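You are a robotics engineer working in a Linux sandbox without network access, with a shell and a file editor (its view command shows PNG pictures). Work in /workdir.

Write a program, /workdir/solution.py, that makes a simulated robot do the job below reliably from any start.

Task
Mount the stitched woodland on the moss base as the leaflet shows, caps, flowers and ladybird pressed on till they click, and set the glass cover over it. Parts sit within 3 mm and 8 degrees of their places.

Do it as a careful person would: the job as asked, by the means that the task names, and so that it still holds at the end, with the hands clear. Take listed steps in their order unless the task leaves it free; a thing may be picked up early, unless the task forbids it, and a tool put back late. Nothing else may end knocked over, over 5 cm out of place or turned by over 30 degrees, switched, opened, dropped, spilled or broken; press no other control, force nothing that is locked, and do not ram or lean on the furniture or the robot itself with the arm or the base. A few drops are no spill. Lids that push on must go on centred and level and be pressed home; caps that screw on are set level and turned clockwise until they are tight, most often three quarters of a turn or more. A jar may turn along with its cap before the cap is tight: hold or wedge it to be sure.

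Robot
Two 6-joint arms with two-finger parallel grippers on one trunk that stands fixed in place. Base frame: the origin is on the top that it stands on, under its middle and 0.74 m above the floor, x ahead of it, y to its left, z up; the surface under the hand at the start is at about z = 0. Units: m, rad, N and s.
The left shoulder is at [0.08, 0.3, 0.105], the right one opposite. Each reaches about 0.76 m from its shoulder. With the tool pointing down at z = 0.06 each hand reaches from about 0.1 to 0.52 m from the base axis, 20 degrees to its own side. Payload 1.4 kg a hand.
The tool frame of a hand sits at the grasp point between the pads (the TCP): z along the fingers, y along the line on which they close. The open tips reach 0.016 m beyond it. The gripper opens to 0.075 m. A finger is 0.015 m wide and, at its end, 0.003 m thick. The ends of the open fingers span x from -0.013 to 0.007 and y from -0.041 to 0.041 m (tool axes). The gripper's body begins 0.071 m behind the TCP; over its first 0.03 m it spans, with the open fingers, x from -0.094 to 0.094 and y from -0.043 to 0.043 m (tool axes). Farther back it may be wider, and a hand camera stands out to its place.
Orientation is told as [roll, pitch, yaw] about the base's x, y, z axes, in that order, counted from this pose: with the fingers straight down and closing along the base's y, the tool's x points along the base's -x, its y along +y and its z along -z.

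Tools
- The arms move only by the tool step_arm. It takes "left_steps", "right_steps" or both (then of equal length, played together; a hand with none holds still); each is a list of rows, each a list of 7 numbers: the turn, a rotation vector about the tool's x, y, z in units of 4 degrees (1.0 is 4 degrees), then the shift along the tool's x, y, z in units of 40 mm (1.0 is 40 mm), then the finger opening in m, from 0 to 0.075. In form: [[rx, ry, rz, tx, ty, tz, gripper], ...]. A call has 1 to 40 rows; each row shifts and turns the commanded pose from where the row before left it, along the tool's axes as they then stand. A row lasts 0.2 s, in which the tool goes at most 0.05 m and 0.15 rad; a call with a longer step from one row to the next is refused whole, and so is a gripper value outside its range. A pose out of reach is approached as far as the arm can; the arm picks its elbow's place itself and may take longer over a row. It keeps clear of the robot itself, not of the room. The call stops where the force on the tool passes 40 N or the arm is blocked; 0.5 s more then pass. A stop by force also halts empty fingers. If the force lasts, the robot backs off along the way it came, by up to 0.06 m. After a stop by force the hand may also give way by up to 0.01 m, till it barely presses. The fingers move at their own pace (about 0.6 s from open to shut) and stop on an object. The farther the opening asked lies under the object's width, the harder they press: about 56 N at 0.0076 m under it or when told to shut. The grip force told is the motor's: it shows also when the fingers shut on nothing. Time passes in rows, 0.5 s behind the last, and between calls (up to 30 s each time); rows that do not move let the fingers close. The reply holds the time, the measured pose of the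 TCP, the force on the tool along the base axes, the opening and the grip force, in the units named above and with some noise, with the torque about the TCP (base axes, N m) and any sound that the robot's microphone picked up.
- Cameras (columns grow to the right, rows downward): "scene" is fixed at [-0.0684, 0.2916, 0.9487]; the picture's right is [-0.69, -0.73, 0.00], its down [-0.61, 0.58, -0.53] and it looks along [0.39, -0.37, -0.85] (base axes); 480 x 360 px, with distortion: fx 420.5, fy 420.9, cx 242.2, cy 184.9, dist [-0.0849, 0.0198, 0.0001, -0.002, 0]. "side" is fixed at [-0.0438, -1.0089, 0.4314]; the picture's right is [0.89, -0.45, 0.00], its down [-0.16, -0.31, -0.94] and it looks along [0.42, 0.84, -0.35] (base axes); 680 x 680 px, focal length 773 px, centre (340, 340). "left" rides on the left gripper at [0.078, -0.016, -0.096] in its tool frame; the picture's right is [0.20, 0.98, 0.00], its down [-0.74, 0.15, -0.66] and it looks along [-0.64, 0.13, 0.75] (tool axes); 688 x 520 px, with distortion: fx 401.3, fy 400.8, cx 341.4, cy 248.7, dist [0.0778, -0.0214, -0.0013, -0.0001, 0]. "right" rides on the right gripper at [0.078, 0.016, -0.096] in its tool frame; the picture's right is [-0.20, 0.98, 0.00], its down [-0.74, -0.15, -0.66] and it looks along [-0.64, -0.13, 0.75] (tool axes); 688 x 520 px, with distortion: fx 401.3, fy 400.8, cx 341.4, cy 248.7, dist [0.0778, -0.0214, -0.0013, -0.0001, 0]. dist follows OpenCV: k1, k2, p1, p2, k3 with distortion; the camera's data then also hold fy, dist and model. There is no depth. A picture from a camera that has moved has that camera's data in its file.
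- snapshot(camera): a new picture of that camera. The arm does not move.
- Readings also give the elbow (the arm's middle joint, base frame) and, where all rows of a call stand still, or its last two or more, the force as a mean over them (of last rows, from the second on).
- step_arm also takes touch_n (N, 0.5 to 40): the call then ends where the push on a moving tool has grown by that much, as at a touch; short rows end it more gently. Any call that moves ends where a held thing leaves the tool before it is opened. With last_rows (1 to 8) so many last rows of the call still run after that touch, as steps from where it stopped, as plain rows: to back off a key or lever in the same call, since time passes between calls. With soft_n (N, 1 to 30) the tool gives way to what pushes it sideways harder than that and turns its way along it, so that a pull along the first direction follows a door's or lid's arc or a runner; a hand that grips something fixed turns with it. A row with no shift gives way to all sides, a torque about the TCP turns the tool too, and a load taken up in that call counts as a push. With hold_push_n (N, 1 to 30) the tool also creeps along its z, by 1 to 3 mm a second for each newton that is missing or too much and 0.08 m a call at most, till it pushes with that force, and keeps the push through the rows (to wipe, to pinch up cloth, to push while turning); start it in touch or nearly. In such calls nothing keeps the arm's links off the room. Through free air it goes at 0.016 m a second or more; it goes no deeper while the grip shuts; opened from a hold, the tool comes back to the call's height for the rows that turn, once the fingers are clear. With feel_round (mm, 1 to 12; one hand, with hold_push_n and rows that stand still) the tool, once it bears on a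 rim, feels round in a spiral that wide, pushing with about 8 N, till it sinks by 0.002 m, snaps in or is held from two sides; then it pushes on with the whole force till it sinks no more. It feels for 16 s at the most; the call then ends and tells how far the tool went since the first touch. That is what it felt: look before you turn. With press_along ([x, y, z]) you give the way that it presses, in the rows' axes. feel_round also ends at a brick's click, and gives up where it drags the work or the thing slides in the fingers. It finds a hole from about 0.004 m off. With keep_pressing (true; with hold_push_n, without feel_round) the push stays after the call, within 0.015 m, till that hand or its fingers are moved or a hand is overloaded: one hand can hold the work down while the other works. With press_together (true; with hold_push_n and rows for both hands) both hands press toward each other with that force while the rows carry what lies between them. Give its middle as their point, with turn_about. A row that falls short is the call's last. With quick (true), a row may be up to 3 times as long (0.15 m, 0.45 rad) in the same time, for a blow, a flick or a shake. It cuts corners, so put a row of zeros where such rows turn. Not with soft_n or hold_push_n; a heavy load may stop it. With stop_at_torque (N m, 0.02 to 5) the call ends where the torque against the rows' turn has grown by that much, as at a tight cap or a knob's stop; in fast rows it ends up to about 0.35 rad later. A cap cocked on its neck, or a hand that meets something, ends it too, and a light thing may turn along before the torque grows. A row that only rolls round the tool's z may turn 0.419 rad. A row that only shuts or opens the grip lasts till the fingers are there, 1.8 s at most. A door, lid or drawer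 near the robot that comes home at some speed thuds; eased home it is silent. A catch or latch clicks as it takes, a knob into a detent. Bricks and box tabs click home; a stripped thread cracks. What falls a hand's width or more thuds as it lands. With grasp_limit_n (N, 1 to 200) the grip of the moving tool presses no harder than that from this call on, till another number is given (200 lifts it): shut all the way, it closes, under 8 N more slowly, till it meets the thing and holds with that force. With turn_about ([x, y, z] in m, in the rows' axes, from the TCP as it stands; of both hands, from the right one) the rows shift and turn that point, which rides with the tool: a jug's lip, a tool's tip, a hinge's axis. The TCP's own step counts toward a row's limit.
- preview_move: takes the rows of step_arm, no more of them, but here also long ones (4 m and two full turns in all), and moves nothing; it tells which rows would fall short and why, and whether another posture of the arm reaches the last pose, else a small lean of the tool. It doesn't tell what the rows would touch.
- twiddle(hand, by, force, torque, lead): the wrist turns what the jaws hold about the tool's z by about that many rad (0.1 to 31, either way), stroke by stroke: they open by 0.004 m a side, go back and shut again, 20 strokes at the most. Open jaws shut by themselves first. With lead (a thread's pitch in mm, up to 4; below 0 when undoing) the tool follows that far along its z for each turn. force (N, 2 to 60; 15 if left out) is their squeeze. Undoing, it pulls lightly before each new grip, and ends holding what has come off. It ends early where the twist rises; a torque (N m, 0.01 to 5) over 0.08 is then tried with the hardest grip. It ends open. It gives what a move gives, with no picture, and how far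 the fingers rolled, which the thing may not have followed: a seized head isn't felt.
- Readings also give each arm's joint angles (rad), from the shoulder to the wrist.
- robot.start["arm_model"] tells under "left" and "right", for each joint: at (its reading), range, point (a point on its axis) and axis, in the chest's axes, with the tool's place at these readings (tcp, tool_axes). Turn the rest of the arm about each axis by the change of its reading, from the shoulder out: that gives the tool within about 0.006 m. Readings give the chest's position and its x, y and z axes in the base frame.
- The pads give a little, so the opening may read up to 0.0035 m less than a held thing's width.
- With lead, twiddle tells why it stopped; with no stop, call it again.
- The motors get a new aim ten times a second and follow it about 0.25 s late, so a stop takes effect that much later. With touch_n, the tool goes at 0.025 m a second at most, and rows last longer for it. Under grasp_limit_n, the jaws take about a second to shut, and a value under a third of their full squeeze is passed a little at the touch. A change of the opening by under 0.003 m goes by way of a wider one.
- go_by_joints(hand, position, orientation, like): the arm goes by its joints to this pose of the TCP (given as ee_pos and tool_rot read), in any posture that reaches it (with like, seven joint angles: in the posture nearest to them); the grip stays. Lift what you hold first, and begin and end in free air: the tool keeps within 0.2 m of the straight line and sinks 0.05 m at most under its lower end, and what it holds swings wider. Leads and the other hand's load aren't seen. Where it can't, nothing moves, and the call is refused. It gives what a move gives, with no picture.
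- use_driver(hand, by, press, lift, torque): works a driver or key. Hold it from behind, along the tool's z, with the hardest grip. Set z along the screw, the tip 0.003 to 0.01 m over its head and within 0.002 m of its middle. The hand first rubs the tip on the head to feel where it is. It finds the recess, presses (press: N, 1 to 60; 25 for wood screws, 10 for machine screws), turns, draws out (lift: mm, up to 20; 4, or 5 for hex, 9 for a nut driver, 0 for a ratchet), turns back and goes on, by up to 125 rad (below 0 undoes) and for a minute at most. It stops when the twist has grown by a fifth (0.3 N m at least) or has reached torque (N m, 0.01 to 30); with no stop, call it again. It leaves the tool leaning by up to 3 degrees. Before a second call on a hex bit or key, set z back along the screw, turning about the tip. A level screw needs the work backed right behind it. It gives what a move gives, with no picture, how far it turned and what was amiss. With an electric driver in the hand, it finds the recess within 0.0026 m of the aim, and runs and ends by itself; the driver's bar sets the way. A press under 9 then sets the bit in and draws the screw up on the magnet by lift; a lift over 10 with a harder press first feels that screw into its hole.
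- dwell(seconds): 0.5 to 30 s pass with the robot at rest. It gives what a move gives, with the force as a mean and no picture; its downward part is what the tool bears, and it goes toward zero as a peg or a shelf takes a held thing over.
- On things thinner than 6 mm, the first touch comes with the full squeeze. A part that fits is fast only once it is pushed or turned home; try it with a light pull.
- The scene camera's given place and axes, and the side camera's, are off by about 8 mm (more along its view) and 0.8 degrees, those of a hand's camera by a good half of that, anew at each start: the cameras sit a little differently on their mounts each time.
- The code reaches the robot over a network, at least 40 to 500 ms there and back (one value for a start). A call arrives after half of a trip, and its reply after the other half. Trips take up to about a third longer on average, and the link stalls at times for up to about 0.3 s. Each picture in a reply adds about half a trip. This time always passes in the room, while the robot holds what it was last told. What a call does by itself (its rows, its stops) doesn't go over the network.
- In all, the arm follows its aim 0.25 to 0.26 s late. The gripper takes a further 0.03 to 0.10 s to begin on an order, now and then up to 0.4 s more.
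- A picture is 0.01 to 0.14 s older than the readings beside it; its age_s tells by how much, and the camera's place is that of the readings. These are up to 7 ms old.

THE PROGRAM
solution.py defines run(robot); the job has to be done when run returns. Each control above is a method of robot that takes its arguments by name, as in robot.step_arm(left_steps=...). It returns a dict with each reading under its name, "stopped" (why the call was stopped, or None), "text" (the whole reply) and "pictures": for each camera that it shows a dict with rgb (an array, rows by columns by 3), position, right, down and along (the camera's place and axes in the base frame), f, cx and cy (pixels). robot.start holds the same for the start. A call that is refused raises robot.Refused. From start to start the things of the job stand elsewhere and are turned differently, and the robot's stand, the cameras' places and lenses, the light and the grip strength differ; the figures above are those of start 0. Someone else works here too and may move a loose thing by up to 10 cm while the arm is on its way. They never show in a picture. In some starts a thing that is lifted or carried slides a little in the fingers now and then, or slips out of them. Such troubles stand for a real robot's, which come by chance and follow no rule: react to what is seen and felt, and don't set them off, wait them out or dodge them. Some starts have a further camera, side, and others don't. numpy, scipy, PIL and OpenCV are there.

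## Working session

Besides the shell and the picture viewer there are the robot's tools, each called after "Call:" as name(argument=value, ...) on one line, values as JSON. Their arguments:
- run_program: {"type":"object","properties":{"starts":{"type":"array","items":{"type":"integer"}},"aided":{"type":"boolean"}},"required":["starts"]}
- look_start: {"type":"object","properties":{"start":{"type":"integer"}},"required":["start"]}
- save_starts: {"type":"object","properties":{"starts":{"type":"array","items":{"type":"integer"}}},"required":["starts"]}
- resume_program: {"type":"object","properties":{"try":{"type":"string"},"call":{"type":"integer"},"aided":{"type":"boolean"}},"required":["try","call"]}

Start 0 reads:
clock: 0.0
left_ee_pos: [0.3971, 0.2938, 0.1169]
left_tool_rot: [-0.012, 0.005, 0.005]
left_contact_force: [-0.9, -0.2, -0.6]
left_moment: [-0.02, -0.03, -0.02]
left_width: 0.0751
left_grasp_force: 0.0
left_joint angles: [0.01, 0.433, 0.0, 1.33, 1.386, 1.559, 0.016]
left_elbow: [0.1909, 0.2989, 0.345]
right_ee_pos: [0.3976, -0.2948, 0.1245]
right_tool_rot: [0.011, 0.012, -0.003]
right_contact_force: [1.2, 0.0, -0.1]
right_moment: [0.03, 0.01, -0.04]
right_width: 0.0751
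right_grasp_force: 0.1
right_joint angles: [0.009, 0.443, 0.0, 1.285, 1.426, 1.56, 0.012]
right_elbow: [0.1931, -0.2991, 0.3439]
chest position: [-0.0, -0.0, 0.1052]
chest axes: [[1.0, 0.0, 0.0], [0.0, 1.0, 0.0], [0.0, 0.0, 1.0]]
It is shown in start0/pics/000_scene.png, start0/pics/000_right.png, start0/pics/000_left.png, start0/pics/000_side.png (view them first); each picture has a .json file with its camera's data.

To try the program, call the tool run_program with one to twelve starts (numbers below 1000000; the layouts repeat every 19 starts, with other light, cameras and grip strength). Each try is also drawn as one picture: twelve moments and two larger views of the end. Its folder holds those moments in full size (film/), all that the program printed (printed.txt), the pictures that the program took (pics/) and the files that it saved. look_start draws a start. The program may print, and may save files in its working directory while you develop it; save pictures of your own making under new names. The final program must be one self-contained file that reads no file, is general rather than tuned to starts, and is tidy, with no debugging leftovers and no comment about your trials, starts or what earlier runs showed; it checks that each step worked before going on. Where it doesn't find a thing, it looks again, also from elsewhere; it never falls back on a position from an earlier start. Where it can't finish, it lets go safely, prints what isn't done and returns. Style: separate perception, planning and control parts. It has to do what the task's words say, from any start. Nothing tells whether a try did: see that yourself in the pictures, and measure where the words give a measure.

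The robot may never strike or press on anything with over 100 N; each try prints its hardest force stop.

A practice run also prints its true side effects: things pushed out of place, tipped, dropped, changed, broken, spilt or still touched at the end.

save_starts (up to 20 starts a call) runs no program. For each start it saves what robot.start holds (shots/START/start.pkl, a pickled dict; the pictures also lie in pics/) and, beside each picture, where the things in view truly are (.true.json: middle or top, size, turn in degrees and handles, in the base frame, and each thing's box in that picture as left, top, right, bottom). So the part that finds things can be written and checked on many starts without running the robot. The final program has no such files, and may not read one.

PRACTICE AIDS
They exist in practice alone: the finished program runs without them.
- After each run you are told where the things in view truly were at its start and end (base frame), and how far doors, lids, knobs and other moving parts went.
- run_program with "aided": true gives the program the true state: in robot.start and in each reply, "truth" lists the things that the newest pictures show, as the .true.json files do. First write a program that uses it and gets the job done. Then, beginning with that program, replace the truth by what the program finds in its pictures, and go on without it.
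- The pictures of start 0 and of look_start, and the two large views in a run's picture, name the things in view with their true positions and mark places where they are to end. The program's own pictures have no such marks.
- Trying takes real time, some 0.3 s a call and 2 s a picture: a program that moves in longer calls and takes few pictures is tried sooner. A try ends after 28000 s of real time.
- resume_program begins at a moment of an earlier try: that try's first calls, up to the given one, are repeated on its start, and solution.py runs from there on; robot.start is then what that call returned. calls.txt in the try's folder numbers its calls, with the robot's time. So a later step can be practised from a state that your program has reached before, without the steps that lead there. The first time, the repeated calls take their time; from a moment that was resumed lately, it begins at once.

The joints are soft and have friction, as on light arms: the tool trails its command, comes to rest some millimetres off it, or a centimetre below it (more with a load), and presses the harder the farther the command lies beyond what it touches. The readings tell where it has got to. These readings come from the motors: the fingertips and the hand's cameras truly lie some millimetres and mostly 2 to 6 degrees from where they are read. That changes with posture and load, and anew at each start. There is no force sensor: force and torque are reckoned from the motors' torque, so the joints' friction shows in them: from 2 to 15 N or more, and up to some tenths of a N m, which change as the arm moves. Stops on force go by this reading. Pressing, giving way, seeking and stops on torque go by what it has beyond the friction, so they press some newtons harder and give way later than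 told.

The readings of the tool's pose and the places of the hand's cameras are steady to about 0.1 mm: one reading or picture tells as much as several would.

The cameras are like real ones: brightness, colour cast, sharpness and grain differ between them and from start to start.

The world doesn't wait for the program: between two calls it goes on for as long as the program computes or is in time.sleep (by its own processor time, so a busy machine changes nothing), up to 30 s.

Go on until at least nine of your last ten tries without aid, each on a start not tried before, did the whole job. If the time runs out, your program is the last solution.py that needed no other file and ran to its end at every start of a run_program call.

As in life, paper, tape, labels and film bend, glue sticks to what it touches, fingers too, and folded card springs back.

```bash
cd /workdir; ls -laR . | head -50; cat start0/pics/*.json; nproc; free -g
```

```text
.:
total 16
drwxr-xr-x  4 agent agent 4096 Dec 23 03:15 .
drwxr-xr-x 22 root  root  4096 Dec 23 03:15 ..
drwxr-xr-x  2 agent agent 4096 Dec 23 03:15 pics
drwxr-xr-x  3 agent agent 4096 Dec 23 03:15 start0

./pics:
total 8
drwxr-xr-x 2 agent agent 4096 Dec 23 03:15 .
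drwxr-xr-x 4 agent agent 4096 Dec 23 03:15 ..

./start0:
total 12
drwxr-xr-x 3 agent agent 4096 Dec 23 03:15 .
drwxr-xr-x 4 agent agent 4096 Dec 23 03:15 ..
drwxr-xr-x 2 agent agent 4096 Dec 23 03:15 pics

./start0/pics:
total 1764
drwxr-xr-x 2 agent agent   4096 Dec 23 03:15 .
drwxr-xr-x 3 agent agent   4096 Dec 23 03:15 ..
-rw-r--r-- 1 agent agent    279 Jan  1  1970 000_left.json
-rw-r--r-- 1 agent agent 384602 Jan  1  1970 000_left.png
-rw-r--r-- 1 agent agent    279 Jan  1  1970 000_right.json
-rw-r--r-- 1 agent agent 454358 Jan  1  1970 000_right.png
-rw-r--r-- 1 agent agent    278 Jan  1  1970 000_scene.json
-rw-r--r-- 1 agent agent 313476 Jan  1  1970 000_scene.png
-rw-r--r-- 1 agent agent    200 Jan  1  1970 000_side.json
-rw-r--r-- 1 agent agent 625855 Jan  1  1970 000_side.png
{"position": [0.3202, 0.2789, 0.2136], "right": [-0.2066, 0.9783, -0.0109], "down": [0.7414, 0.1639, 0.6508], "along": [0.6385, 0.1264, -0.7592], "f": 401.3, "cx": 341.4, "cy": 248.7, "fy": 400.8, "dist": [0.0778, -0.0214, -0.0013, -0.0001, 0], "model": "radial", "age_s": 0.037}{"position": [0.3205, -0.2787, 0.222], "right": [0.2067, 0.9784, 0.0081], "down": [0.7456, -0.1629, 0.6462], "along": [0.6336, -0.1276, -0.7632], "f": 401.3, "cx": 341.4, "cy": 248.7, "fy": 400.8, "dist": [0.0778, -0.0214, -0.0013, -0.0001, 0], "model": "radial", "age_s": 0.023}{"position": [-0.0684, 0.2916, 0.9487], "right": [-0.6878, -0.7259, 0.0], "down": [-0.6147, 0.5825, -0.5319], "along": [0.3861, -0.3659, -0.8468], "f": 420.5, "cx": 242.2, "cy": 184.9, "fy": 420.9, "dist": [-0.0849, 0.0198, 0.0001, -0.002, 0], "model": "radial", "age_s": 0.018}{"position": [-0.0438, -1.0089, 0.4314], "right": [0.8947, -0.4468, 0.0], "down": [-0.1556, -0.3115, -0.9374], "along": [0.4188, 0.8387, -0.3482], "f": 772.7, "cx": 340.0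, "cy": 340.0, "age_s": 0.045}2
               total        used        free      shared  buff/cache   available
Mem:               3           0           3           0           0           3
Swap:              0           0           0
```

View /workdir/start0/pics/000_scene.png

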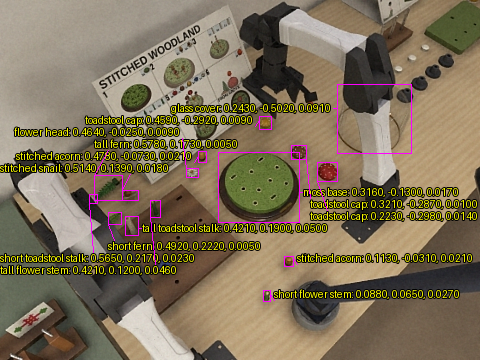

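View /workdir/start0/pics/000_right.png

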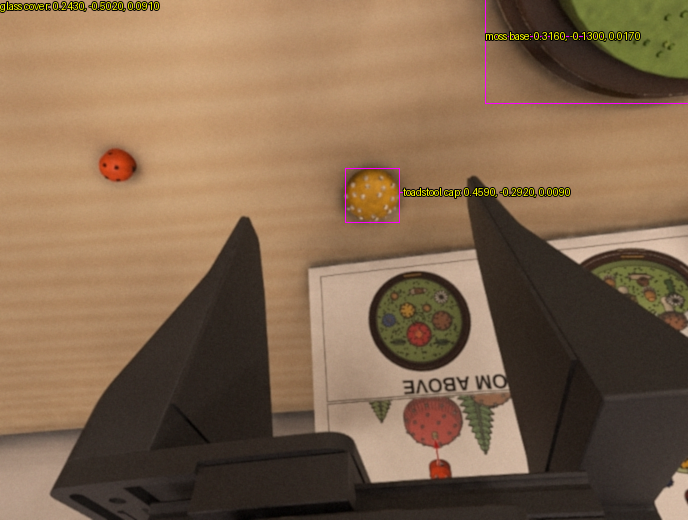

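View /workdir/start0/pics/000_left.png

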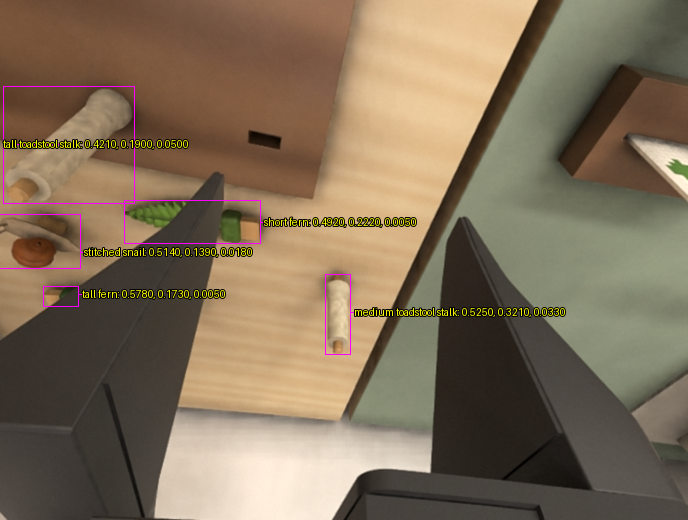

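View /workdir/start0/pics/000_side.png

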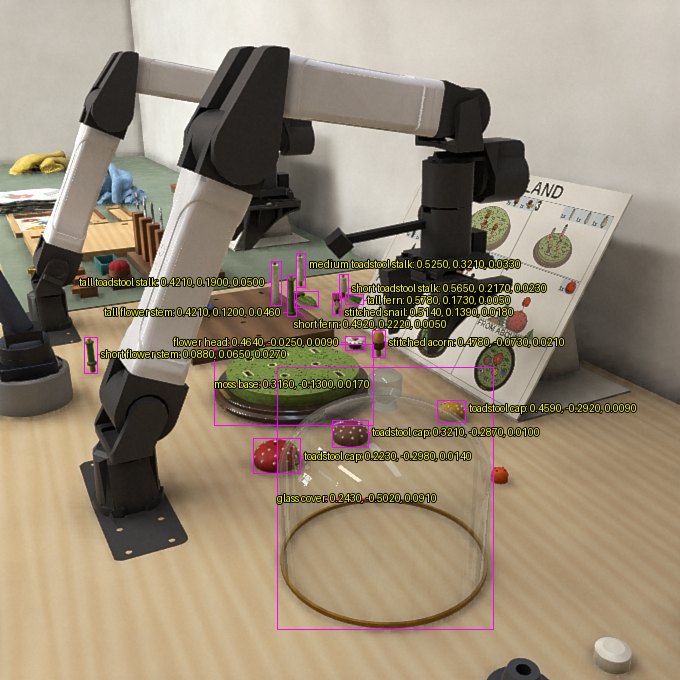

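Call:
save_starts(starts=[0,1,2,3,4,5,6,7,8,9,10,11,12,13,14,15,16,17,18])

```text
shots/0: start.pkl, pics/000_scene.true.json, pics/000_right.true.json, pics/000_left.true.json, pics/000_side.true.json
shots/1: start.pkl, pics/000_scene.true.json, pics/000_right.true.json, pics/000_left.true.json, pics/000_side.true.json
shots/2: start.pkl, pics/000_scene.true.json, pics/000_right.true.json, pics/000_left.true.json, pics/000_side.true.json
shots/3: start.pkl, pics/000_scene.true.json, pics/000_right.true.json, pics/000_left.true.json, pics/000_side.true.json
shots/4: start.pkl, pics/000_scene.true.json, pics/000_right.true.json, pics/000_left.true.json, pics/000_side.true.json
shots/5: start.pkl, pics/000_scene.true.json, pics/000_right.true.json, pics/000_left.true.json, pics/000_side.true.json
shots/6: start.pkl, pics/000_scene.true.json, pics/000_right.true.json, pics/000_left.true.json, pics/000_side.true.json
shots/7: start.pkl, pics/000_scene.true.json, pics/000_right.true.json, pics/000_left.true.json, pics/000_side.true.json
shots/8: start.pkl, pics/000_scene.true.json, pics/000_right.true.json, pics/000_left.true.json, pics/000_side.true.json
shots/9: start.pkl, pics/000_scene.true.json, pics/000_right.true.json, pics/000_left.true.json, pics/000_side.true.json
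shots/10: start.pkl, pics/000_scene.true.json, pics/000_right.true.json, pics/000_left.true.json, pics/000_side.true.json
shots/11: start.pkl, pics/000_scene.true.json, pics/000_right.true.json, pics/000_left.true.json, pics/000_side.true.json
shots/12: start.pkl, pics/000_scene.true.json, pics/000_right.true.json, pics/000_left.true.json, pics/000_side.true.json
shots/13: start.pkl, pics/000_scene.true.json, pics/000_right.true.json, pics/000_left.true.json, pics/000_side.true.json
shots/14: start.pkl, pics/000_scene.true.json, pics/000_right.true.json, pics/000_left.true.json, pics/000_side.true.json
shots/15: start.pkl, pics/000_scene.true.json, pics/000_right.true.json, pics/000_left.true.json, pics/000_side.true.json
shots/16: start.pkl, pics/000_scene.true.json, pics/000_right.true.json, pics/000_left.true.json, pics/000_side.true.json
shots/17: start.pkl, pics/000_scene.true.json, pics/000_right.true.json, pics/000_left.true.json, pics/000_side.true.json
shots/18: start.pkl, pics/000_scene.true.json, pics/000_right.true.json, pics/000_left.true.json, pics/000_side.true.json
```

```bash
cd /workdir; ls shots/0 shots/0/pics; cat shots/0/pics/000_scene.true.json; echo; python3 -c "
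import pickle,pprint
s=pickle.load(open('shots/0/start.pkl','rb'))
for k,v in s.items():
    if k=='pictures':
        for c,p in v.items(): print(c,{a:(b.shape if hasattr(b,'shape') and a=='rgb' else b) for a,b in p.items()})
    else: print(k,v)
"; python3 -V; pip list 2>/dev/null; which gcc g++ cc clang
```

```text
shots/0:
pics
start.pkl

shots/0/pics:
000_left.json
000_left.png
000_left.true.json
000_right.json
000_right.png
000_right.true.json
000_scene.json
000_scene.png
000_scene.true.json
000_side.json
000_side.png
000_side.true.json
{"time_s": 0.0, "things": [{"name": "moss base", "centre": [0.316, -0.13, 0.017], "size": [0.212, 0.212, 0.034], "yaw": -90.0, "tilt": 0, "foot_top_z": [0.0, 0.034], "box": [218, 152, 299, 222]}, {"name": "stitched snail", "centre": [0.514, 0.139, 0.018], "size": [0.04, 0.014, 0.036], "yaw": -112.0, "tilt": 0, "foot_top_z": [0.0, 0.037], "box": [122, 190, 138, 200]}, {"name": "stitched acorn", "centre": [0.113, -0.031, 0.021], "size": [0.02, 0.02, 0.042], "yaw": 73.0, "tilt": 0, "foot_top_z": [0.0, 0.042], "box": [284, 256, 293, 266]}, {"name": "stitched acorn", "centre": [0.478, -0.073, 0.021], "size": [0.02, 0.02, 0.042], "yaw": 152.0, "tilt": 0, "foot_top_z": [0.0, 0.042], "box": [198, 151, 206, 162]}, {"name": "tall fern", "centre": [0.578, 0.173, 0.005], "size": [0.033, 0.012, 0.099], "yaw": -175.0, "tilt": 93, "foot_top_z": [-0.003, 0.013], "box": [94, 175, 122, 200]}, {"name": "short fern", "centre": [0.492, 0.222, 0.005], "size": [0.033, 0.012, 0.081], "yaw": 6.0, "tilt": 93, "foot_top_z": [-0.003, 0.013], "box": [108, 212, 121, 224]}, {"name": "short toadstool stalk", "centre": [0.565, 0.217, 0.023], "size": [0.017, 0.017, 0.045], "yaw": 133.0, "tilt": 0, "foot_top_z": [0.0, 0.045], "box": [89, 194, 97, 203]}, {"name": "medium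 toadstool stalk", "centre": [0.525, 0.321, 0.033], "size": [0.017, 0.017, 0.065], "yaw": 141.0, "tilt": 0, "foot_top_z": [0.0, 0.065]}, {"name": "tall toadstool stalk", "centre": [0.421, 0.19, 0.05], "size": [0.017, 0.017, 0.087], "yaw": -90.0, "tilt": 0, "foot_top_z": [0.006, 0.093], "box": [125, 216, 138, 235]}, {"name": "short flower stem", "centre": [0.088, 0.065, 0.027], "size": [0.014, 0.014, 0.053], "yaw": -18.0, "tilt": 0, "foot_top_z": [0.0, 0.053], "box": [263, 290, 270, 301]}, {"name": "tall flower stem", "centre": [0.421, 0.12, 0.046], "size": [0.014, 0.014, 0.079], "yaw": -90.0, "tilt": 0, "foot_top_z": [0.006, 0.085], "box": [150, 200, 160, 217]}, {"name": "glass cover", "centre": [0.243, -0.502, 0.091], "size": [0.19, 0.19, 0.181], "yaw": 56.0, "tilt": 0, "foot_top_z": [0.0, 0.181], "box": [337, 84, 411, 153]}, {"name": "toadstool cap", "centre": [0.459, -0.292, 0.009], "size": [0.034, 0.034, 0.018], "yaw": 30.0, "tilt": 0, "foot_top_z": [0.0, 0.018], "box": [259, 116, 271, 129]}, {"name": "toadstool cap", "centre": [0.321, -0.287, 0.01], "size": [0.042, 0.042, 0.02], "yaw": -137.0, "tilt": 0, "foot_top_z": [0.0, 0.02], "box": [291, 145, 306, 159]}, {"name": "toadstool cap", "centre": [0.223, -0.298, 0.014], "size": [0.052, 0.052, 0.027], "yaw": -45.0, "tilt": 0, "foot_top_z": [0.0, 0.027], "box": [317, 162, 337, 181]}, {"name": "flower head", "centre": [0.464, -0.025, 0.009], "size": [0.03, 0.03, 0.017], "yaw": 169.0, "tilt": 0, "foot_top_z": [0.0, 0.017], "box": [186, 168, 198, 177]}]}
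stopped None
text clock: 0.0
left_ee_pos: [0.3971, 0.2938, 0.1169]
left_tool_rot: [-0.012, 0.005, 0.005]
left_contact_force: [-0.9, -0.2, -0.6]
left_moment: [-0.02, -0.03, -0.02]
left_width: 0.0751
left_grasp_force: 0.0
left_joint angles: [0.01, 0.433, 0.0, 1.33, 1.386, 1.559, 0.016]
left_elbow: [0.1909, 0.2989, 0.345]
right_ee_pos: [0.3976, -0.2948, 0.1245]
right_tool_rot: [0.011, 0.012, -0.003]
right_contact_force: [1.2, 0.0, -0.1]
right_moment: [0.03, 0.01, -0.04]
right_width: 0.0751
right_grasp_force: 0.1
right_joint angles: [0.009, 0.443, 0.0, 1.285, 1.426, 1.56, 0.012]
right_elbow: [0.1931, -0.2991, 0.3439]
chest position: [-0.0, -0.0, 0.1052]
chest axes: [[1.0, 0.0, 0.0], [0.0, 1.0, 0.0], [0.0, 0.0, 1.0]]
clock 0.0
left_ee_pos [0.3971, 0.2938, 0.1169]
left_tool_rot [-0.012, 0.005, 0.005]
left_contact_force [-0.9, -0.2, -0.6]
left_moment [-0.02, -0.03, -0.02]
left_width 0.0751
left_grasp_force 0.0
left_joint angles [0.01, 0.433, 0.0, 1.33, 1.386, 1.559, 0.016]
left_elbow [0.1909, 0.2989, 0.345]
right_ee_pos [0.3976, -0.2948, 0.1245]
right_tool_rot [0.011, 0.012, -0.003]
right_contact_force [1.2, 0.0, -0.1]
right_moment [0.03, 0.01, -0.04]
right_width 0.0751
right_grasp_force 0.1
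right_joint angles [0.009, 0.443, 0.0, 1.285, 1.426, 1.56, 0.012]
right_elbow [0.1931, -0.2991, 0.3439]
chest position [-0.0, -0.0, 0.1052]
chest axes [[1.0, 0.0, 0.0], [0.0, 1.0, 0.0], [0.0, 0.0, 1.0]]
scene {'position': array([-0.0684,  0.2916,  0.9487]), 'right': array([-0.6878, -0.7259,  0.    ]), 'down': array([-0.6147,  0.5825, -0.5319]), 'along': array([ 0.3861, -0.3659, -0.8468]), 'f': 420.5, 'cx': 242.2, 'cy': 184.9, 'fy': 420.9, 'dist': array([-0.0849,  0.0198,  0.0001, -0.002 ,  0.    ]), 'model': 'radial', 'age_s': 0.018, 'rgb': (360, 480, 3)}
right {'position': array([ 0.3205, -0.2787,  0.222 ]), 'right': array([0.2067, 0.9784, 0.0081]), 'down': array([ 0.7456, -0.1629,  0.6462]), 'along': array([ 0.6336, -0.1276, -0.7632]), 'f': 401.3, 'cx': 341.4, 'cy': 248.7, 'fy': 400.8, 'dist': array([ 0.0778, -0.0214, -0.0013, -0.0001,  0.    ]), 'model': 'radial', 'age_s': 0.023, 'rgb': (520, 688, 3)}
left {'position': array([0.3202, 0.2789, 0.2136]), 'right': array([-0.2066,  0.9783, -0.0109]), 'down': array([0.7414, 0.1639, 0.6508]), 'along': array([ 0.6385,  0.1264, -0.7592]), 'f': 401.3, 'cx': 341.4, 'cy': 248.7, 'fy': 400.8, 'dist': array([ 0.0778, -0.0214, -0.0013, -0.0001,  0.    ]), 'model': 'radial', 'age_s': 0.037, 'rgb': (520, 688, 3)}
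side {'position': array([-0.0438, -1.0089,  0.4314]), 'right': array([ 0.8947, -0.4468,  0.    ]), 'down': array([-0.1556, -0.3115, -0.9374]), 'along': array([ 0.4188,  0.8387, -0.3482]), 'f': 772.7, 'cx': 340.0, 'cy': 340.0, 'age_s': 0.045, 'rgb': (680, 680, 3)}
arm_model {'left': {'at': [0.0103, 0.43319, 0.0, 1.32924, 1.38509, 1.55806, 0.01501], 'range': [[-2.58309, 3.01942], [-1.53589, 2.05949], [0.0, 0.0], [0.03491, 3.05433], [-1.53589, 1.53589], [0.03491, 3.10669], [-2.05949, 2.05949]], 'point': [[0.06, 0.3, -0.0409], [0.08, 0.2998, 0.0], [0.08, 0.2998, 0.0], [0.1908, 0.2986, 0.2397], [0.4427, 0.2961, 0.2519], [0.4818, 0.2957, 0.1777], [0.4421, 0.2956, 0.1426]], 'axis': [[0.0, 0.0, -1.0], [0.0102, 0.9999, 0.0], [0.0, 0.0, 0.0], [0.0102, 0.9999, 0.0], [0.0102, 0.9999, 0.0], [0.9999, -0.0102, -0.0058], [0.006, 0.0126, 0.9999]], 'slides': [False, False, False, False, False, False, False], 'tcp': [0.3973, 0.2938, 0.0119], 'tool_axes': [[-1.0, -0.0048, 0.006], [-0.0049, 0.9999, -0.0126], [-0.006, -0.0126, -0.9999]]}, 'right': {'at': [0.00942, 0.44349, 0.0, 1.28474, 1.42576, 1.56015, 0.01257], 'range': [[-2.58309, 3.01942], [-1.53589, 2.05949], [0.0, 0.0], [0.03491, 3.05433], [-1.53589, 1.53589], [0.03491, 3.10669], [-2.05949, 2.05949]], 'point': [[0.06, -0.3, -0.0409], [0.08, -0.2998, 0.0], [0.08, -0.2998, 0.0], [0.1933, -0.2987, 0.2385], [0.4446, -0.2964, 0.2594], [0.4832, -0.296, 0.1849], [0.4433, -0.296, 0.1501]], 'axis': [[0.0, 0.0, 1.0], [-0.0094, 1.0, 0.0], [0.0, 0.0, 0.0], [-0.0094, 1.0, 0.0], [-0.0094, 1.0, 0.0], [-0.9999, -0.0094, 0.0124], [-0.0125, 0.0106, -0.9999]], 'slides': [False, False, False, False, False, False, False], 'tcp': [0.3976, -0.2945, 0.0196], 'tool_axes': [[-0.9999, 0.0032, 0.0125], [0.0033, 0.9999, 0.0105], [-0.0125, 0.0106, -0.9999]]}}
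Python 3.13.15which: no gcc in (/usr/local/sbin:/usr/local/bin:/usr/sbin:/usr/bin:/sbin:/bin)
which: no g++ in (/usr/local/sbin:/usr/local/bin:/usr/sbin:/usr/bin:/sbin:/bin)
which: no cc in (/usr/local/sbin:/usr/local/bin:/usr/sbin:/usr/bin:/sbin:/bin)
which: no clang in (/usr/local/sbin:/usr/local/bin:/usr/sbin:/usr/bin:/sbin:/bin)
```

```bash
cd /workdir; python3 -c "
import pkgutil,sys
print([m.name for m in pkgutil.iter_modules() if 'site-packages' in str(m.module_finder.path)])
import cv2,numpy,scipy;print(cv2.__version__,numpy.__version__,scipy.__version__)
"; lscpu | head -40; df -h .
cat > mont.py <<'E'
import sys,cv2,numpy as np
def mont(files,out,cols=4,scale=1.0,labels=None):
    ims=[cv2.imread(f) if isinstance(f,str) else f for f in files]
    ims=[cv2.resize(i,None,fx=scale,fy=scale,interpolation=cv2.INTER_AREA if scale<1 else cv2.INTER_CUBIC) for i in ims]
    h=max(i.shape[0] for i in ims);w=max(i.shape[1] for i in ims)
    rows=(len(ims)+cols-1)//cols
    M=np.zeros((rows*h,cols*w,3),np.uint8)
    for k,i in enumerate(ims):
        i=i.copy()
        l=labels[k] if labels else (files[k][-28:] if isinstance(files[k],str) else str(k))
        cv2.putText(i,l,(3,12),0,0.4,(0,0,0),3);cv2.putText(i,l,(3,12),0,0.4,(0,255,255),1)
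        M[k//cols*h:k//cols*h+i.shape[0],k%cols*w:k%cols*w+i.shape[1]]=i
    cv2.imwrite(out,M)
if __name__=='__main__':
    mont(sys.argv[4:],sys.argv[1],int(sys.argv[2]),float(sys.argv[3]))
E
mkdir -p v; python3 mont.py v/a.png 4 1 $(for i in 0 1 2 3 4 5 6 7 8 9 10 11; do echo shots/$i/pics/000_scene.png; done);  python3 mont.py v/b.png 4 1 $(for i in 12 13 14 15 16 17 18; do echo shots/$i/pics/000_scene.png; done)
```

```text
['OpenGL', 'PIL', 'absl', 'etils', 'fsspec', 'glfw', 'importlib_resources', 'mujoco', 'numpy', 'scipy', 'typing_extensions', 'zipp']
4.12.0 2.3.5 1.16.1
Filesystem      Size  Used Avail Use% Mounted on
/dev/vda        252G  1.5G   80G   2% /bash: lscpu: command not found
```

View /workdir/v/a.png

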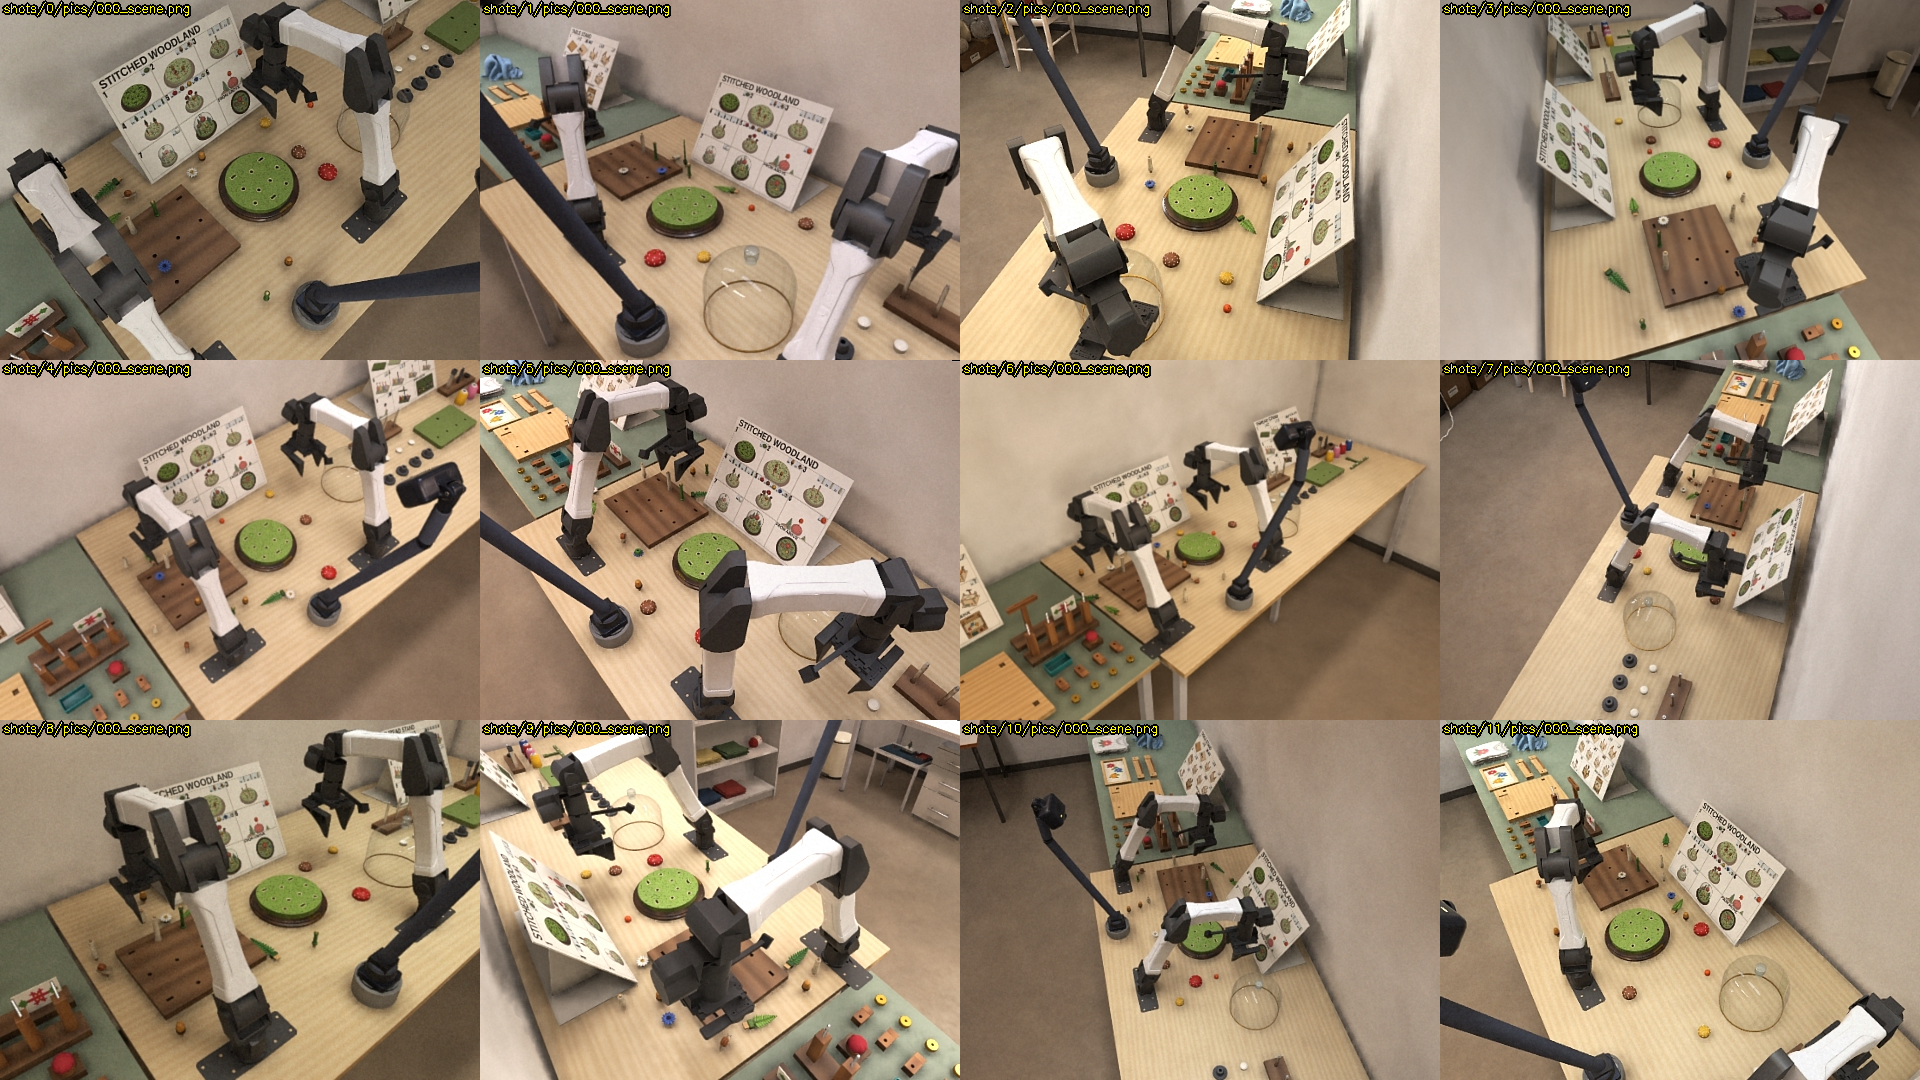

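```bash
cd /workdir; cat > truth.py <<'E'
import json,glob,sys
def things(i):
    T={}
    for f in glob.glob(f'shots/{i}/pics/*.true.json'):
        for t in json.load(open(f))['things']:
            T[(t['name'],tuple(t['centre']))]=t
    return list(T.values())
if __name__=='__main__':
    from collections import defaultdict
    D=defaultdict(list)
    for i in range(19):
        for t in things(i): D[(t['name'],tuple(t['size']))].append((i,t))
    for k in sorted(D):
        print(k)
        print('   ',' '.join(f"{i}:({t['centre'][0]*1000:.0f},{t['centre'][1]*1000:.0f},{t['foot_top_z'][0]*1000:.0f}|{t['yaw']:.0f}{'' if t['tilt']==0 else ',T%d'%t['tilt']})" for i,t in D[k]))
    print({k for v in D.values() for i,t in v for k in t})
E
python3 truth.py; ls shots/*/pics/000_side.png | wc -l
```

```text
('flower head', (0.03, 0.03, 0.017))
    0:(464,-25,0|169) 1:(297,520,18|150) 2:(178,308,0|29) 3:(392,197,18|-139) 4:(106,43,-3|-8,T15) 5:(224,518,0|-17) 5:(188,175,0|-56,T180) 6:(480,206,0|115) 7:(140,267,0|106) 8:(477,238,0|-84) 9:(469,35,0|80) 10:(147,-66,0|15) 11:(354,618,18|48) 12:(175,716,0|-111) 13:(239,640,18|-52) 14:(209,393,-4|-178,T27) 15:(413,583,18|156) 16:(152,9,0|45) 17:(488,385,0|143) 17:(383,351,18|-136) 18:(88,626,0|-117) 18:(414,651,18|121)
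('glass cover', (0.19, 0.19, 0.181))
    0:(243,-502,0|56) 1:(187,-105,0|-106) 2:(248,-399,0|81) 3:(264,-378,0|-95) 4:(336,-442,0|87) 5:(389,-324,0|92) 6:(182,-515,0|-3) 7:(263,-444,0|88) 8:(256,-430,0|-95) 9:(226,-484,0|81) 10:(440,-483,0|0) 11:(443,-23,0|-164) 12:(450,-123,0|-104) 13:(202,-89,0|147) 14:(422,-390,0|28) 15:(405,-208,0|-5) 16:(136,-489,0|-110) 17:(260,-420,0|89) 18:(357,-124,0|166)
('medium toadstool stalk', (0.017, 0.017, 0.065))
    0:(525,321,0|141) 1:(105,687,0|99) 2:(132,60,0|98) 3:(187,225,0|-35) 4:(508,394,0|-56) 5:(402,471,0|92) 6:(140,137,0|28) 7:(263,93,0|-47) 8:(457,436,0|24) 9:(141,303,0|-2) 10:(316,326,0|94) 11:(512,604,0|52) 12:(125,647,0|-155) 13:(449,340,0|149) 14:(504,284,0|-84) 15:(540,452,0|-45) 16:(536,240,0|105) 18:(80,463,0|-166)
('moss base', (0.212, 0.212, 0.034))
    0:(316,-130,0|-90) 1:(313,246,0|90) 2:(316,-30,0|-90) 3:(317,-8,0|-87) 4:(300,-20,0|-82) 5:(324,15,0|-93) 6:(316,-130,0|-90) 7:(301,-58,0|-84) 8:(339,-61,0|-89) 9:(292,-145,0|-96) 10:(330,-129,0|-87) 11:(281,363,0|15) 12:(334,266,0|170) 13:(316,270,0|-90) 14:(355,-38,0|-80) 15:(304,152,0|-89) 16:(313,-169,0|-84) 17:(306,-52,0|89) 18:(316,266,0|-82)
('short fern', (0.033, 0.012, 0.081))
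    0:(492,222,-3|6,T93) 1:(475,250,-3|-162,T93) 2:(456,-73,-3|51,T93) 3:(463,99,-3|-2,T93) 4:(504,312,-3|86,T93) 5:(182,455,-3|-19,T93) 6:(292,349,-3|97,T93) 7:(191,248,-3|-36,T93) 8:(464,170,-3|14,T93) 9:(330,324,-3|-106,T93) 10:(559,132,-3|21,T93) 11:(457,399,-3|121,T93) 12:(551,531,-3|174,T93) 13:(505,639,-3|59,T93) 14:(601,345,-3|111,T93) 15:(587,588,-3|15,T93) 16:(92,-91,-3|-172,T93) 17:(144,182,-3|-54,T93) 18:(510,608,-3|137,T93)
('short flower stem', (0.014, 0.014, 0.053))
    0:(88,65,0|-18) 1:(442,378,0|-77) 2:(324,101,0|-58) 3:(510,472,0|-175) 4:(162,224,0|-6) 5:(579,335,0|-49) 6:(365,4,0|130) 7:(153,374,0|55) 8:(175,6,0|164) 9:(138,-167,0|74) 10:(129,256,0|49) 11:(162,631,0|140) 12:(155,539,0|-10) 13:(22,520,0|-42) 14:(486,140,0|139) 15:(158,310,0|-90) 16:(332,361,0|31) 17:(440,-25,0|21) 18:(162,477,0|-109)
('short toadstool stalk', (0.017, 0.017, 0.045))
    0:(565,217,0|133) 1:(484,497,-5|89,T95) 2:(585,292,0|-87) 3:(129,172,0|-99) 4:(257,441,0|-68) 5:(519,428,0|4) 6:(120,-55,0|130) 7:(234,430,0|-50) 8:(505,288,0|-146) 9:(557,113,0|-77) 10:(153,117,0|151) 11:(482,536,0|-175) 12:(118,597,0|100) 13:(479,440,0|-126) 14:(173,304,0|118) 15:(161,214,0|60) 16:(455,273,6|38,T1) 17:(171,319,0|-178) 18:(479,241,0|34)
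('stitched acorn', (0.02, 0.02, 0.042))
    0:(113,-31,0|73) 0:(478,-73,0|152) 1:(190,614,-4|-55,T90) 1:(128,561,0|148) 2:(472,96,0|-49) 2:(526,278,0|65) 3:(135,69,0|11) 3:(310,445,5|-114,T4) 4:(168,171,0|-113) 4:(251,290,6|-90) 5:(537,363,0|23) 5:(120,64,0|-57) 6:(272,5,0|35) 6:(520,315,0|171) 7:(93,31,0|144) 7:(145,345,-3|-126,T90) 8:(162,385,0|140) 8:(579,248,0|16) 9:(482,153,0|179) 9:(195,325,0|131) 10:(60,86,0|-13) 10:(112,97,0|168) 11:(448,330,0|-85) 11:(58,495,0|-127) 12:(278,721,-3|151,T90) 12:(603,678,0|8) 13:(61,502,0|-11) 13:(473,385,0|5) 14:(194,21,0|-124) 14:(140,54,0|24) 15:(136,129,0|-20) 15:(176,456,0|132) 16:(544,178,0|-115) 16:(357,-13,-7|-178,T98) 17:(428,426,0|1) 17:(126,53,0|-9) 18:(154,353,0|37)
('stitched snail', (0.04, 0.014, 0.036))
    0:(514,139,0|-112) 1:(170,505,0|-15) 2:(133,406,0|-48) 3:(164,332,0|-134) 4:(155,395,0|149) 5:(182,245,0|45) 6:(191,27,0|-93,T90) 7:(188,332,0|111,T90) 8:(397,440,0|-139) 9:(425,323,0|-157) 10:(154,302,0|179) 11:(79,751,0|56) 12:(556,611,0|-76) 13:(214,731,0|132) 14:(387,431,0|37) 15:(113,544,0|-108) 16:(190,182,0|-58,T90) 17:(626,288,0|160) 18:(313,736,0|155)
('tall fern', (0.033, 0.012, 0.099))
    0:(578,173,-3|-175,T93) 1:(480,442,0|-123) 2:(581,201,-3|-52,T93) 3:(551,333,-3|-149,T93) 4:(129,88,-3|174,T93) 5:(497,261,-3|57,T93) 6:(403,372,-3|147,T93) 7:(569,261,-3|-14,T93) 8:(243,106,-3|93,T93) 9:(141,245,-3|-82,T93) 10:(508,250,-3|29,T93) 11:(611,740,-3|-33,T93) 12:(74,496,-3|123,T93) 13:(161,453,-3|-164,T93) 14:(83,156,-3|-61,T93) 15:(507,532,-3|-166,T93) 16:(346,319,-3|-113,T93) 17:(498,253,-3|-15,T93) 18:(82,566,-3|-36,T93)
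('tall flower stem', (0.014, 0.014, 0.079))
    0:(421,120,6|-90) 1:(421,520,6|-90) 2:(421,220,6|-90) 3:(421,270,6|-90) 4:(421,220,6|-90) 5:(421,270,6|-90) 6:(421,120,6|-90) 7:(421,220,6|-90) 8:(412,225,6|-89) 9:(413,119,6|-87) 10:(421,120,6|-90) 11:(421,620,6|-90) 12:(421,520,6|-90) 13:(421,520,6|-90) 14:(421,220,6|-90) 15:(421,420,6|-90) 16:(421,120,6|-90) 17:(421,220,6|-90) 18:(421,520,6|-90)
('tall toadstool stalk', (0.017, 0.017, 0.087))
    0:(421,190,6|-90) 1:(421,590,6|-90) 2:(421,290,6|-90) 3:(421,340,6|-90) 4:(421,290,6|-90) 5:(421,340,6|-90) 6:(421,190,6|-90) 7:(421,290,6|-90) 8:(411,295,6|-89) 9:(409,189,6|-87) 10:(421,190,6|-90) 11:(421,690,6|-90) 12:(421,590,6|-90) 13:(421,590,6|-90) 14:(421,290,6|-90) 15:(421,490,6|-90) 16:(421,190,6|-90) 17:(421,290,6|-90) 18:(421,590,6|-90)
('toadstool cap', (0.034, 0.034, 0.018))
    0:(459,-292,0|30) 1:(232,81,0|109) 2:(448,-256,0|90) 3:(439,-371,0|-177) 4:(468,-178,0|-78) 6:(459,-161,0|-4) 7:(159,-218,0|176) 8:(445,-362,0|-42) 9:(463,-375,0|-156) 10:(175,-393,0|-63) 11:(278,-27,0|99) 12:(429,102,0|119) 13:(502,-37,0|-74) 14:(175,-95,0|28) 15:(51,77,0|114) 16:(386,-347,0|-85) 17:(458,-221,0|-93) 18:(65,157,0|-147)
('toadstool cap', (0.042, 0.042, 0.02))
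    0:(321,-287,0|-137) 1:(509,-16,0|-108) 2:(305,-241,0|118) 3:(339,-212,0|88) 4:(298,-202,0|-162) 5:(104,-2,0|174) 6:(339,-378,0|-78) 7:(447,-254,0|-91) 8:(430,-219,0|-77) 9:(379,-339,0|-87) 10:(156,-217,0|99) 11:(161,184,0|-16) 12:(310,72,0|-84) 13:(407,81,0|-84) 14:(218,-337,0|22) 15:(105,-110,0|-79) 16:(386,-450,0|139) 17:(425,-319,0|-63) 18:(86,66,0|-130)
('toadstool cap', (0.052, 0.052, 0.027))
    0:(223,-298,0|-45) 1:(146,159,0|-25) 2:(159,-190,0|24) 3:(111,-126,0|-136) 4:(90,-112,0|112) 5:(163,-164,0|23) 6:(151,-321,0|106) 7:(78,-150,0|97) 8:(235,-244,0|-111) 9:(250,-313,0|-62) 10:(255,-323,0|111) 11:(468,268,0|-13) 12:(229,85,0|158) 13:(116,109,0|-105) 14:(239,-220,0|82) 15:(235,-31,0|-124) 16:(150,-318,0|-1) 17:(263,-259,0|23) 18:(228,83,0|-158)
{'size', 'foot_top_z', 'box', 'centre', 'yaw', 'name', 'tilt'}
19
```

```bash
cd /workdir; python3 mont.py v/a.png 3 1 $(for i in 1 2 3 4 5 11; do echo shots/$i/pics/000_side.png; done); python3 - <<'E'
import pickle,numpy as np
np.set_printoptions(precision=3,suppress=True,linewidth=200)
for i in range(19):
    s=pickle.load(open(f'shots/{i}/start.pkl','rb'))
    P=s['pictures']
    print(i,s['left_ee_pos'],s['right_ee_pos'],s['chest position'],s['arm_model']['left']['point'][0],'| sc',P['scene']['position'],P['scene']['f'],P['scene']['rgb'].shape[:2],'side',P['side']['position'],P['side']['f'],'| h',P['left']['f'],P['left']['rgb'].shape[:2],P['left'].get('dist'),P['left'].get('model'))
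E
```

```text
0 [0.3971, 0.2938, 0.1169] [0.3976, -0.2948, 0.1245] [-0.0, -0.0, 0.1052] [0.06, 0.3, -0.0409] | sc [-0.068  0.292  0.949] 420.5 (360, 480) side [-0.044 -1.009  0.431] 772.7 | h 401.3 (520, 688) [ 0.078 -0.021 -0.001 -0.     0.   ] radial
1 [0.1886, 0.6293, 0.1065] [0.3981, -0.2941, 0.1244] [-0.0001, 0.0001, 0.1049] [0.06, 0.3, -0.0409] | sc [-0.245 -0.467  0.686] 410.5 (360, 480) side [0.35  1.163 0.328] 777.5 | h 401.3 (520, 688) [ 0.078 -0.021 -0.001 -0.     0.   ] radial
2 [0.3975, 0.294, 0.1268] [0.2946, -0.5246, 0.1285] [-0.0, -0.0001, 0.1049] [0.06, 0.3, -0.0409] | sc [ 0.553 -0.804  0.814] 412.2 (360, 480) side [-0.483  1.013  1.288] 934.1 | h 401.3 (520, 688) [ 0.078 -0.021 -0.001 -0.     0.   ] radial
3 [0.199, 0.5209, 0.1169] [0.2984, -0.2427, 0.1276] [0.0002, 0.0, 0.105] [0.06, 0.3, -0.0409] | sc [0.508 0.776 0.774] 321.4 (360, 480) side [-0.132 -0.21   1.404] 807.7 | h 401.3 (520, 688) [ 0.078 -0.021 -0.001 -0.     0.   ] radial
4 [0.3971, 0.2945, 0.1173] [0.398, -0.2948, 0.1247] [-0.0, 0.0001, 0.105] [0.06, 0.3, -0.0409] | sc [-0.326  0.588  1.231] 448.1 (360, 480) side [-0.333 -0.787  0.537] 534.7 | h 401.3 (520, 688) [ 0.078 -0.021 -0.001 -0.     0.   ] radial
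5 [0.398, 0.2938, 0.1295] [0.2382, -0.4609, 0.1755] [-0.0001, 0.0, 0.1049] [0.06, 0.3, -0.0409] | sc [-0.113 -0.542  0.842] 385.1 (360, 480) side [-0.573  1.958  0.879] 934.1 | h 401.3 (520, 688) [ 0.078 -0.021 -0.001 -0.     0.   ] radial
6 [0.3983, 0.2938, 0.1187] [0.397, -0.2938, 0.1245] [-0.0002, 0.0, 0.1049] [0.06, 0.3, -0.0409] | sc [-0.694  1.001  1.1  ] 448.1 (360, 480) side [-0.106 -1.306  0.589] 934.1 | h 401.3 (520, 688) [ 0.078 -0.021 -0.001 -0.     0.   ] radial
7 [0.3973, 0.2942, 0.1173] [0.3978, -0.2943, 0.1249] [0.0001, -0.0, 0.1051] [0.06, 0.3, -0.0409] | sc [ 0.623 -1.175  1.407] 448.1 (360, 480) side [-0.138  0.038  1.424] 811.9 | h 401.3 (520, 688) [ 0.078 -0.021 -0.001 -0.     0.   ] radial
8 [0.3976, 0.2942, 0.1153] [0.396, -0.2949, 0.1268] [-0.0, 0.0001, 0.1051] [0.06, 0.3, -0.0409] | sc [-0.271  0.567  0.687] 404.6 (360, 480) side [-0.162  1.141  0.556] 934.1 | h 401.3 (520, 688) [ 0.078 -0.021 -0.001 -0.     0.   ] radial
9 [0.3972, 0.2937, 0.1172] [0.3983, -0.2937, 0.1248] [0.0001, 0.0001, 0.105] [0.06, 0.3, -0.0409] | sc [0.609 0.57  0.722] 352.4 (360, 480) side [-0.455  0.889  0.568] 934.1 | h 401.3 (520, 688) [ 0.078 -0.021 -0.001 -0.     0.   ] radial
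10 [0.3974, 0.2944, 0.1176] [0.3977, -0.2937, 0.1249] [-0.0002, 0.0, 0.105] [0.06, 0.3, -0.0409] | sc [ 0.036 -1.192  1.519] 448.1 (360, 480) side [-0.25   1.081  0.409] 870.3 | h 401.3 (520, 688) [ 0.078 -0.021 -0.001 -0.     0.   ] radial
11 [0.1882, 0.6292, 0.1112] [0.3975, -0.2943, 0.1246] [-0.0001, 0.0001, 0.1049] [0.06, 0.3, -0.0409] | sc [-0.006 -0.356  0.976] 378.8 (360, 480) side [-0.064  1.502  0.67 ] 876.8 | h 401.3 (520, 688) [ 0.078 -0.021 -0.001 -0.     0.   ] radial
12 [0.1882, 0.6293, 0.1116] [0.3974, -0.2951, 0.1252] [-0.0001, -0.0, 0.105] [0.06, 0.3, -0.0409] | sc [-0.034  0.781  1.045] 326.1 (360, 480) side [-0.922 -0.982  0.891] 934.1 | h 401.3 (520, 688) [ 0.078 -0.021 -0.001 -0.     0.   ] radial
13 [0.1887, 0.6301, 0.1108] [0.3972, -0.2948, 0.1249] [-0.0, -0.0001, 0.105] [0.06, 0.3, -0.0409] | sc [-0.065 -0.355  0.931] 358.1 (360, 480) side [0.179 1.951 0.43 ] 934.1 | h 401.3 (520, 688) [ 0.078 -0.021 -0.001 -0.     0.   ] radial
14 [0.3969, 0.2943, 0.1132] [0.3885, -0.2199, 0.1245] [-0.0002, -0.0, 0.1049] [0.06, 0.3, -0.0409] | sc [-0.671  1.219  1.022] 448.1 (360, 480) side [-0.344  0.749  0.447] 628.9 | h 401.3 (520, 688) [ 0.078 -0.021 -0.001 -0.     0.   ] radial
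15 [0.1586, 0.5387, 0.1249] [0.3126, -0.2949, 0.1338] [0.0001, -0.0001, 0.105] [0.06, 0.3, -0.0409] | sc [-0.247 -0.753  1.148] 448.1 (360, 480) side [-0.871  1.572  0.491] 934.1 | h 401.3 (520, 688) [ 0.078 -0.021 -0.001 -0.     0.   ] radial
16 [0.3976, 0.294, 0.121] [0.3977, -0.2942, 0.1266] [-0.0001, -0.0, 0.1049] [0.06, 0.3, -0.0409] | sc [ 0.156 -1.305  1.415] 448.1 (360, 480) side [-0.201  0.683  0.405] 638.6 | h 401.3 (520, 688) [ 0.078 -0.021 -0.001 -0.     0.   ] radial
17 [0.3976, 0.2931, 0.1172] [0.3983, -0.2947, 0.1247] [0.0002, -0.0, 0.1049] [0.06, 0.3, -0.0409] | sc [-0.205  0.87   1.498] 448.1 (360, 480) side [0.142 1.217 0.395] 934.1 | h 401.3 (520, 688) [ 0.078 -0.021 -0.001 -0.     0.   ] radial
18 [0.1881, 0.6299, 0.1116] [0.3974, -0.2942, 0.1252] [-0.0001, 0.0001, 0.1049] [0.06, 0.3, -0.0409] | sc [-0.108 -0.756  1.061] 448.1 (360, 480) side [-0.594 -0.825  0.495] 691.0 | h 401.3 (520, 688) [ 0.078 -0.021 -0.001 -0.     0.   ] radial
```

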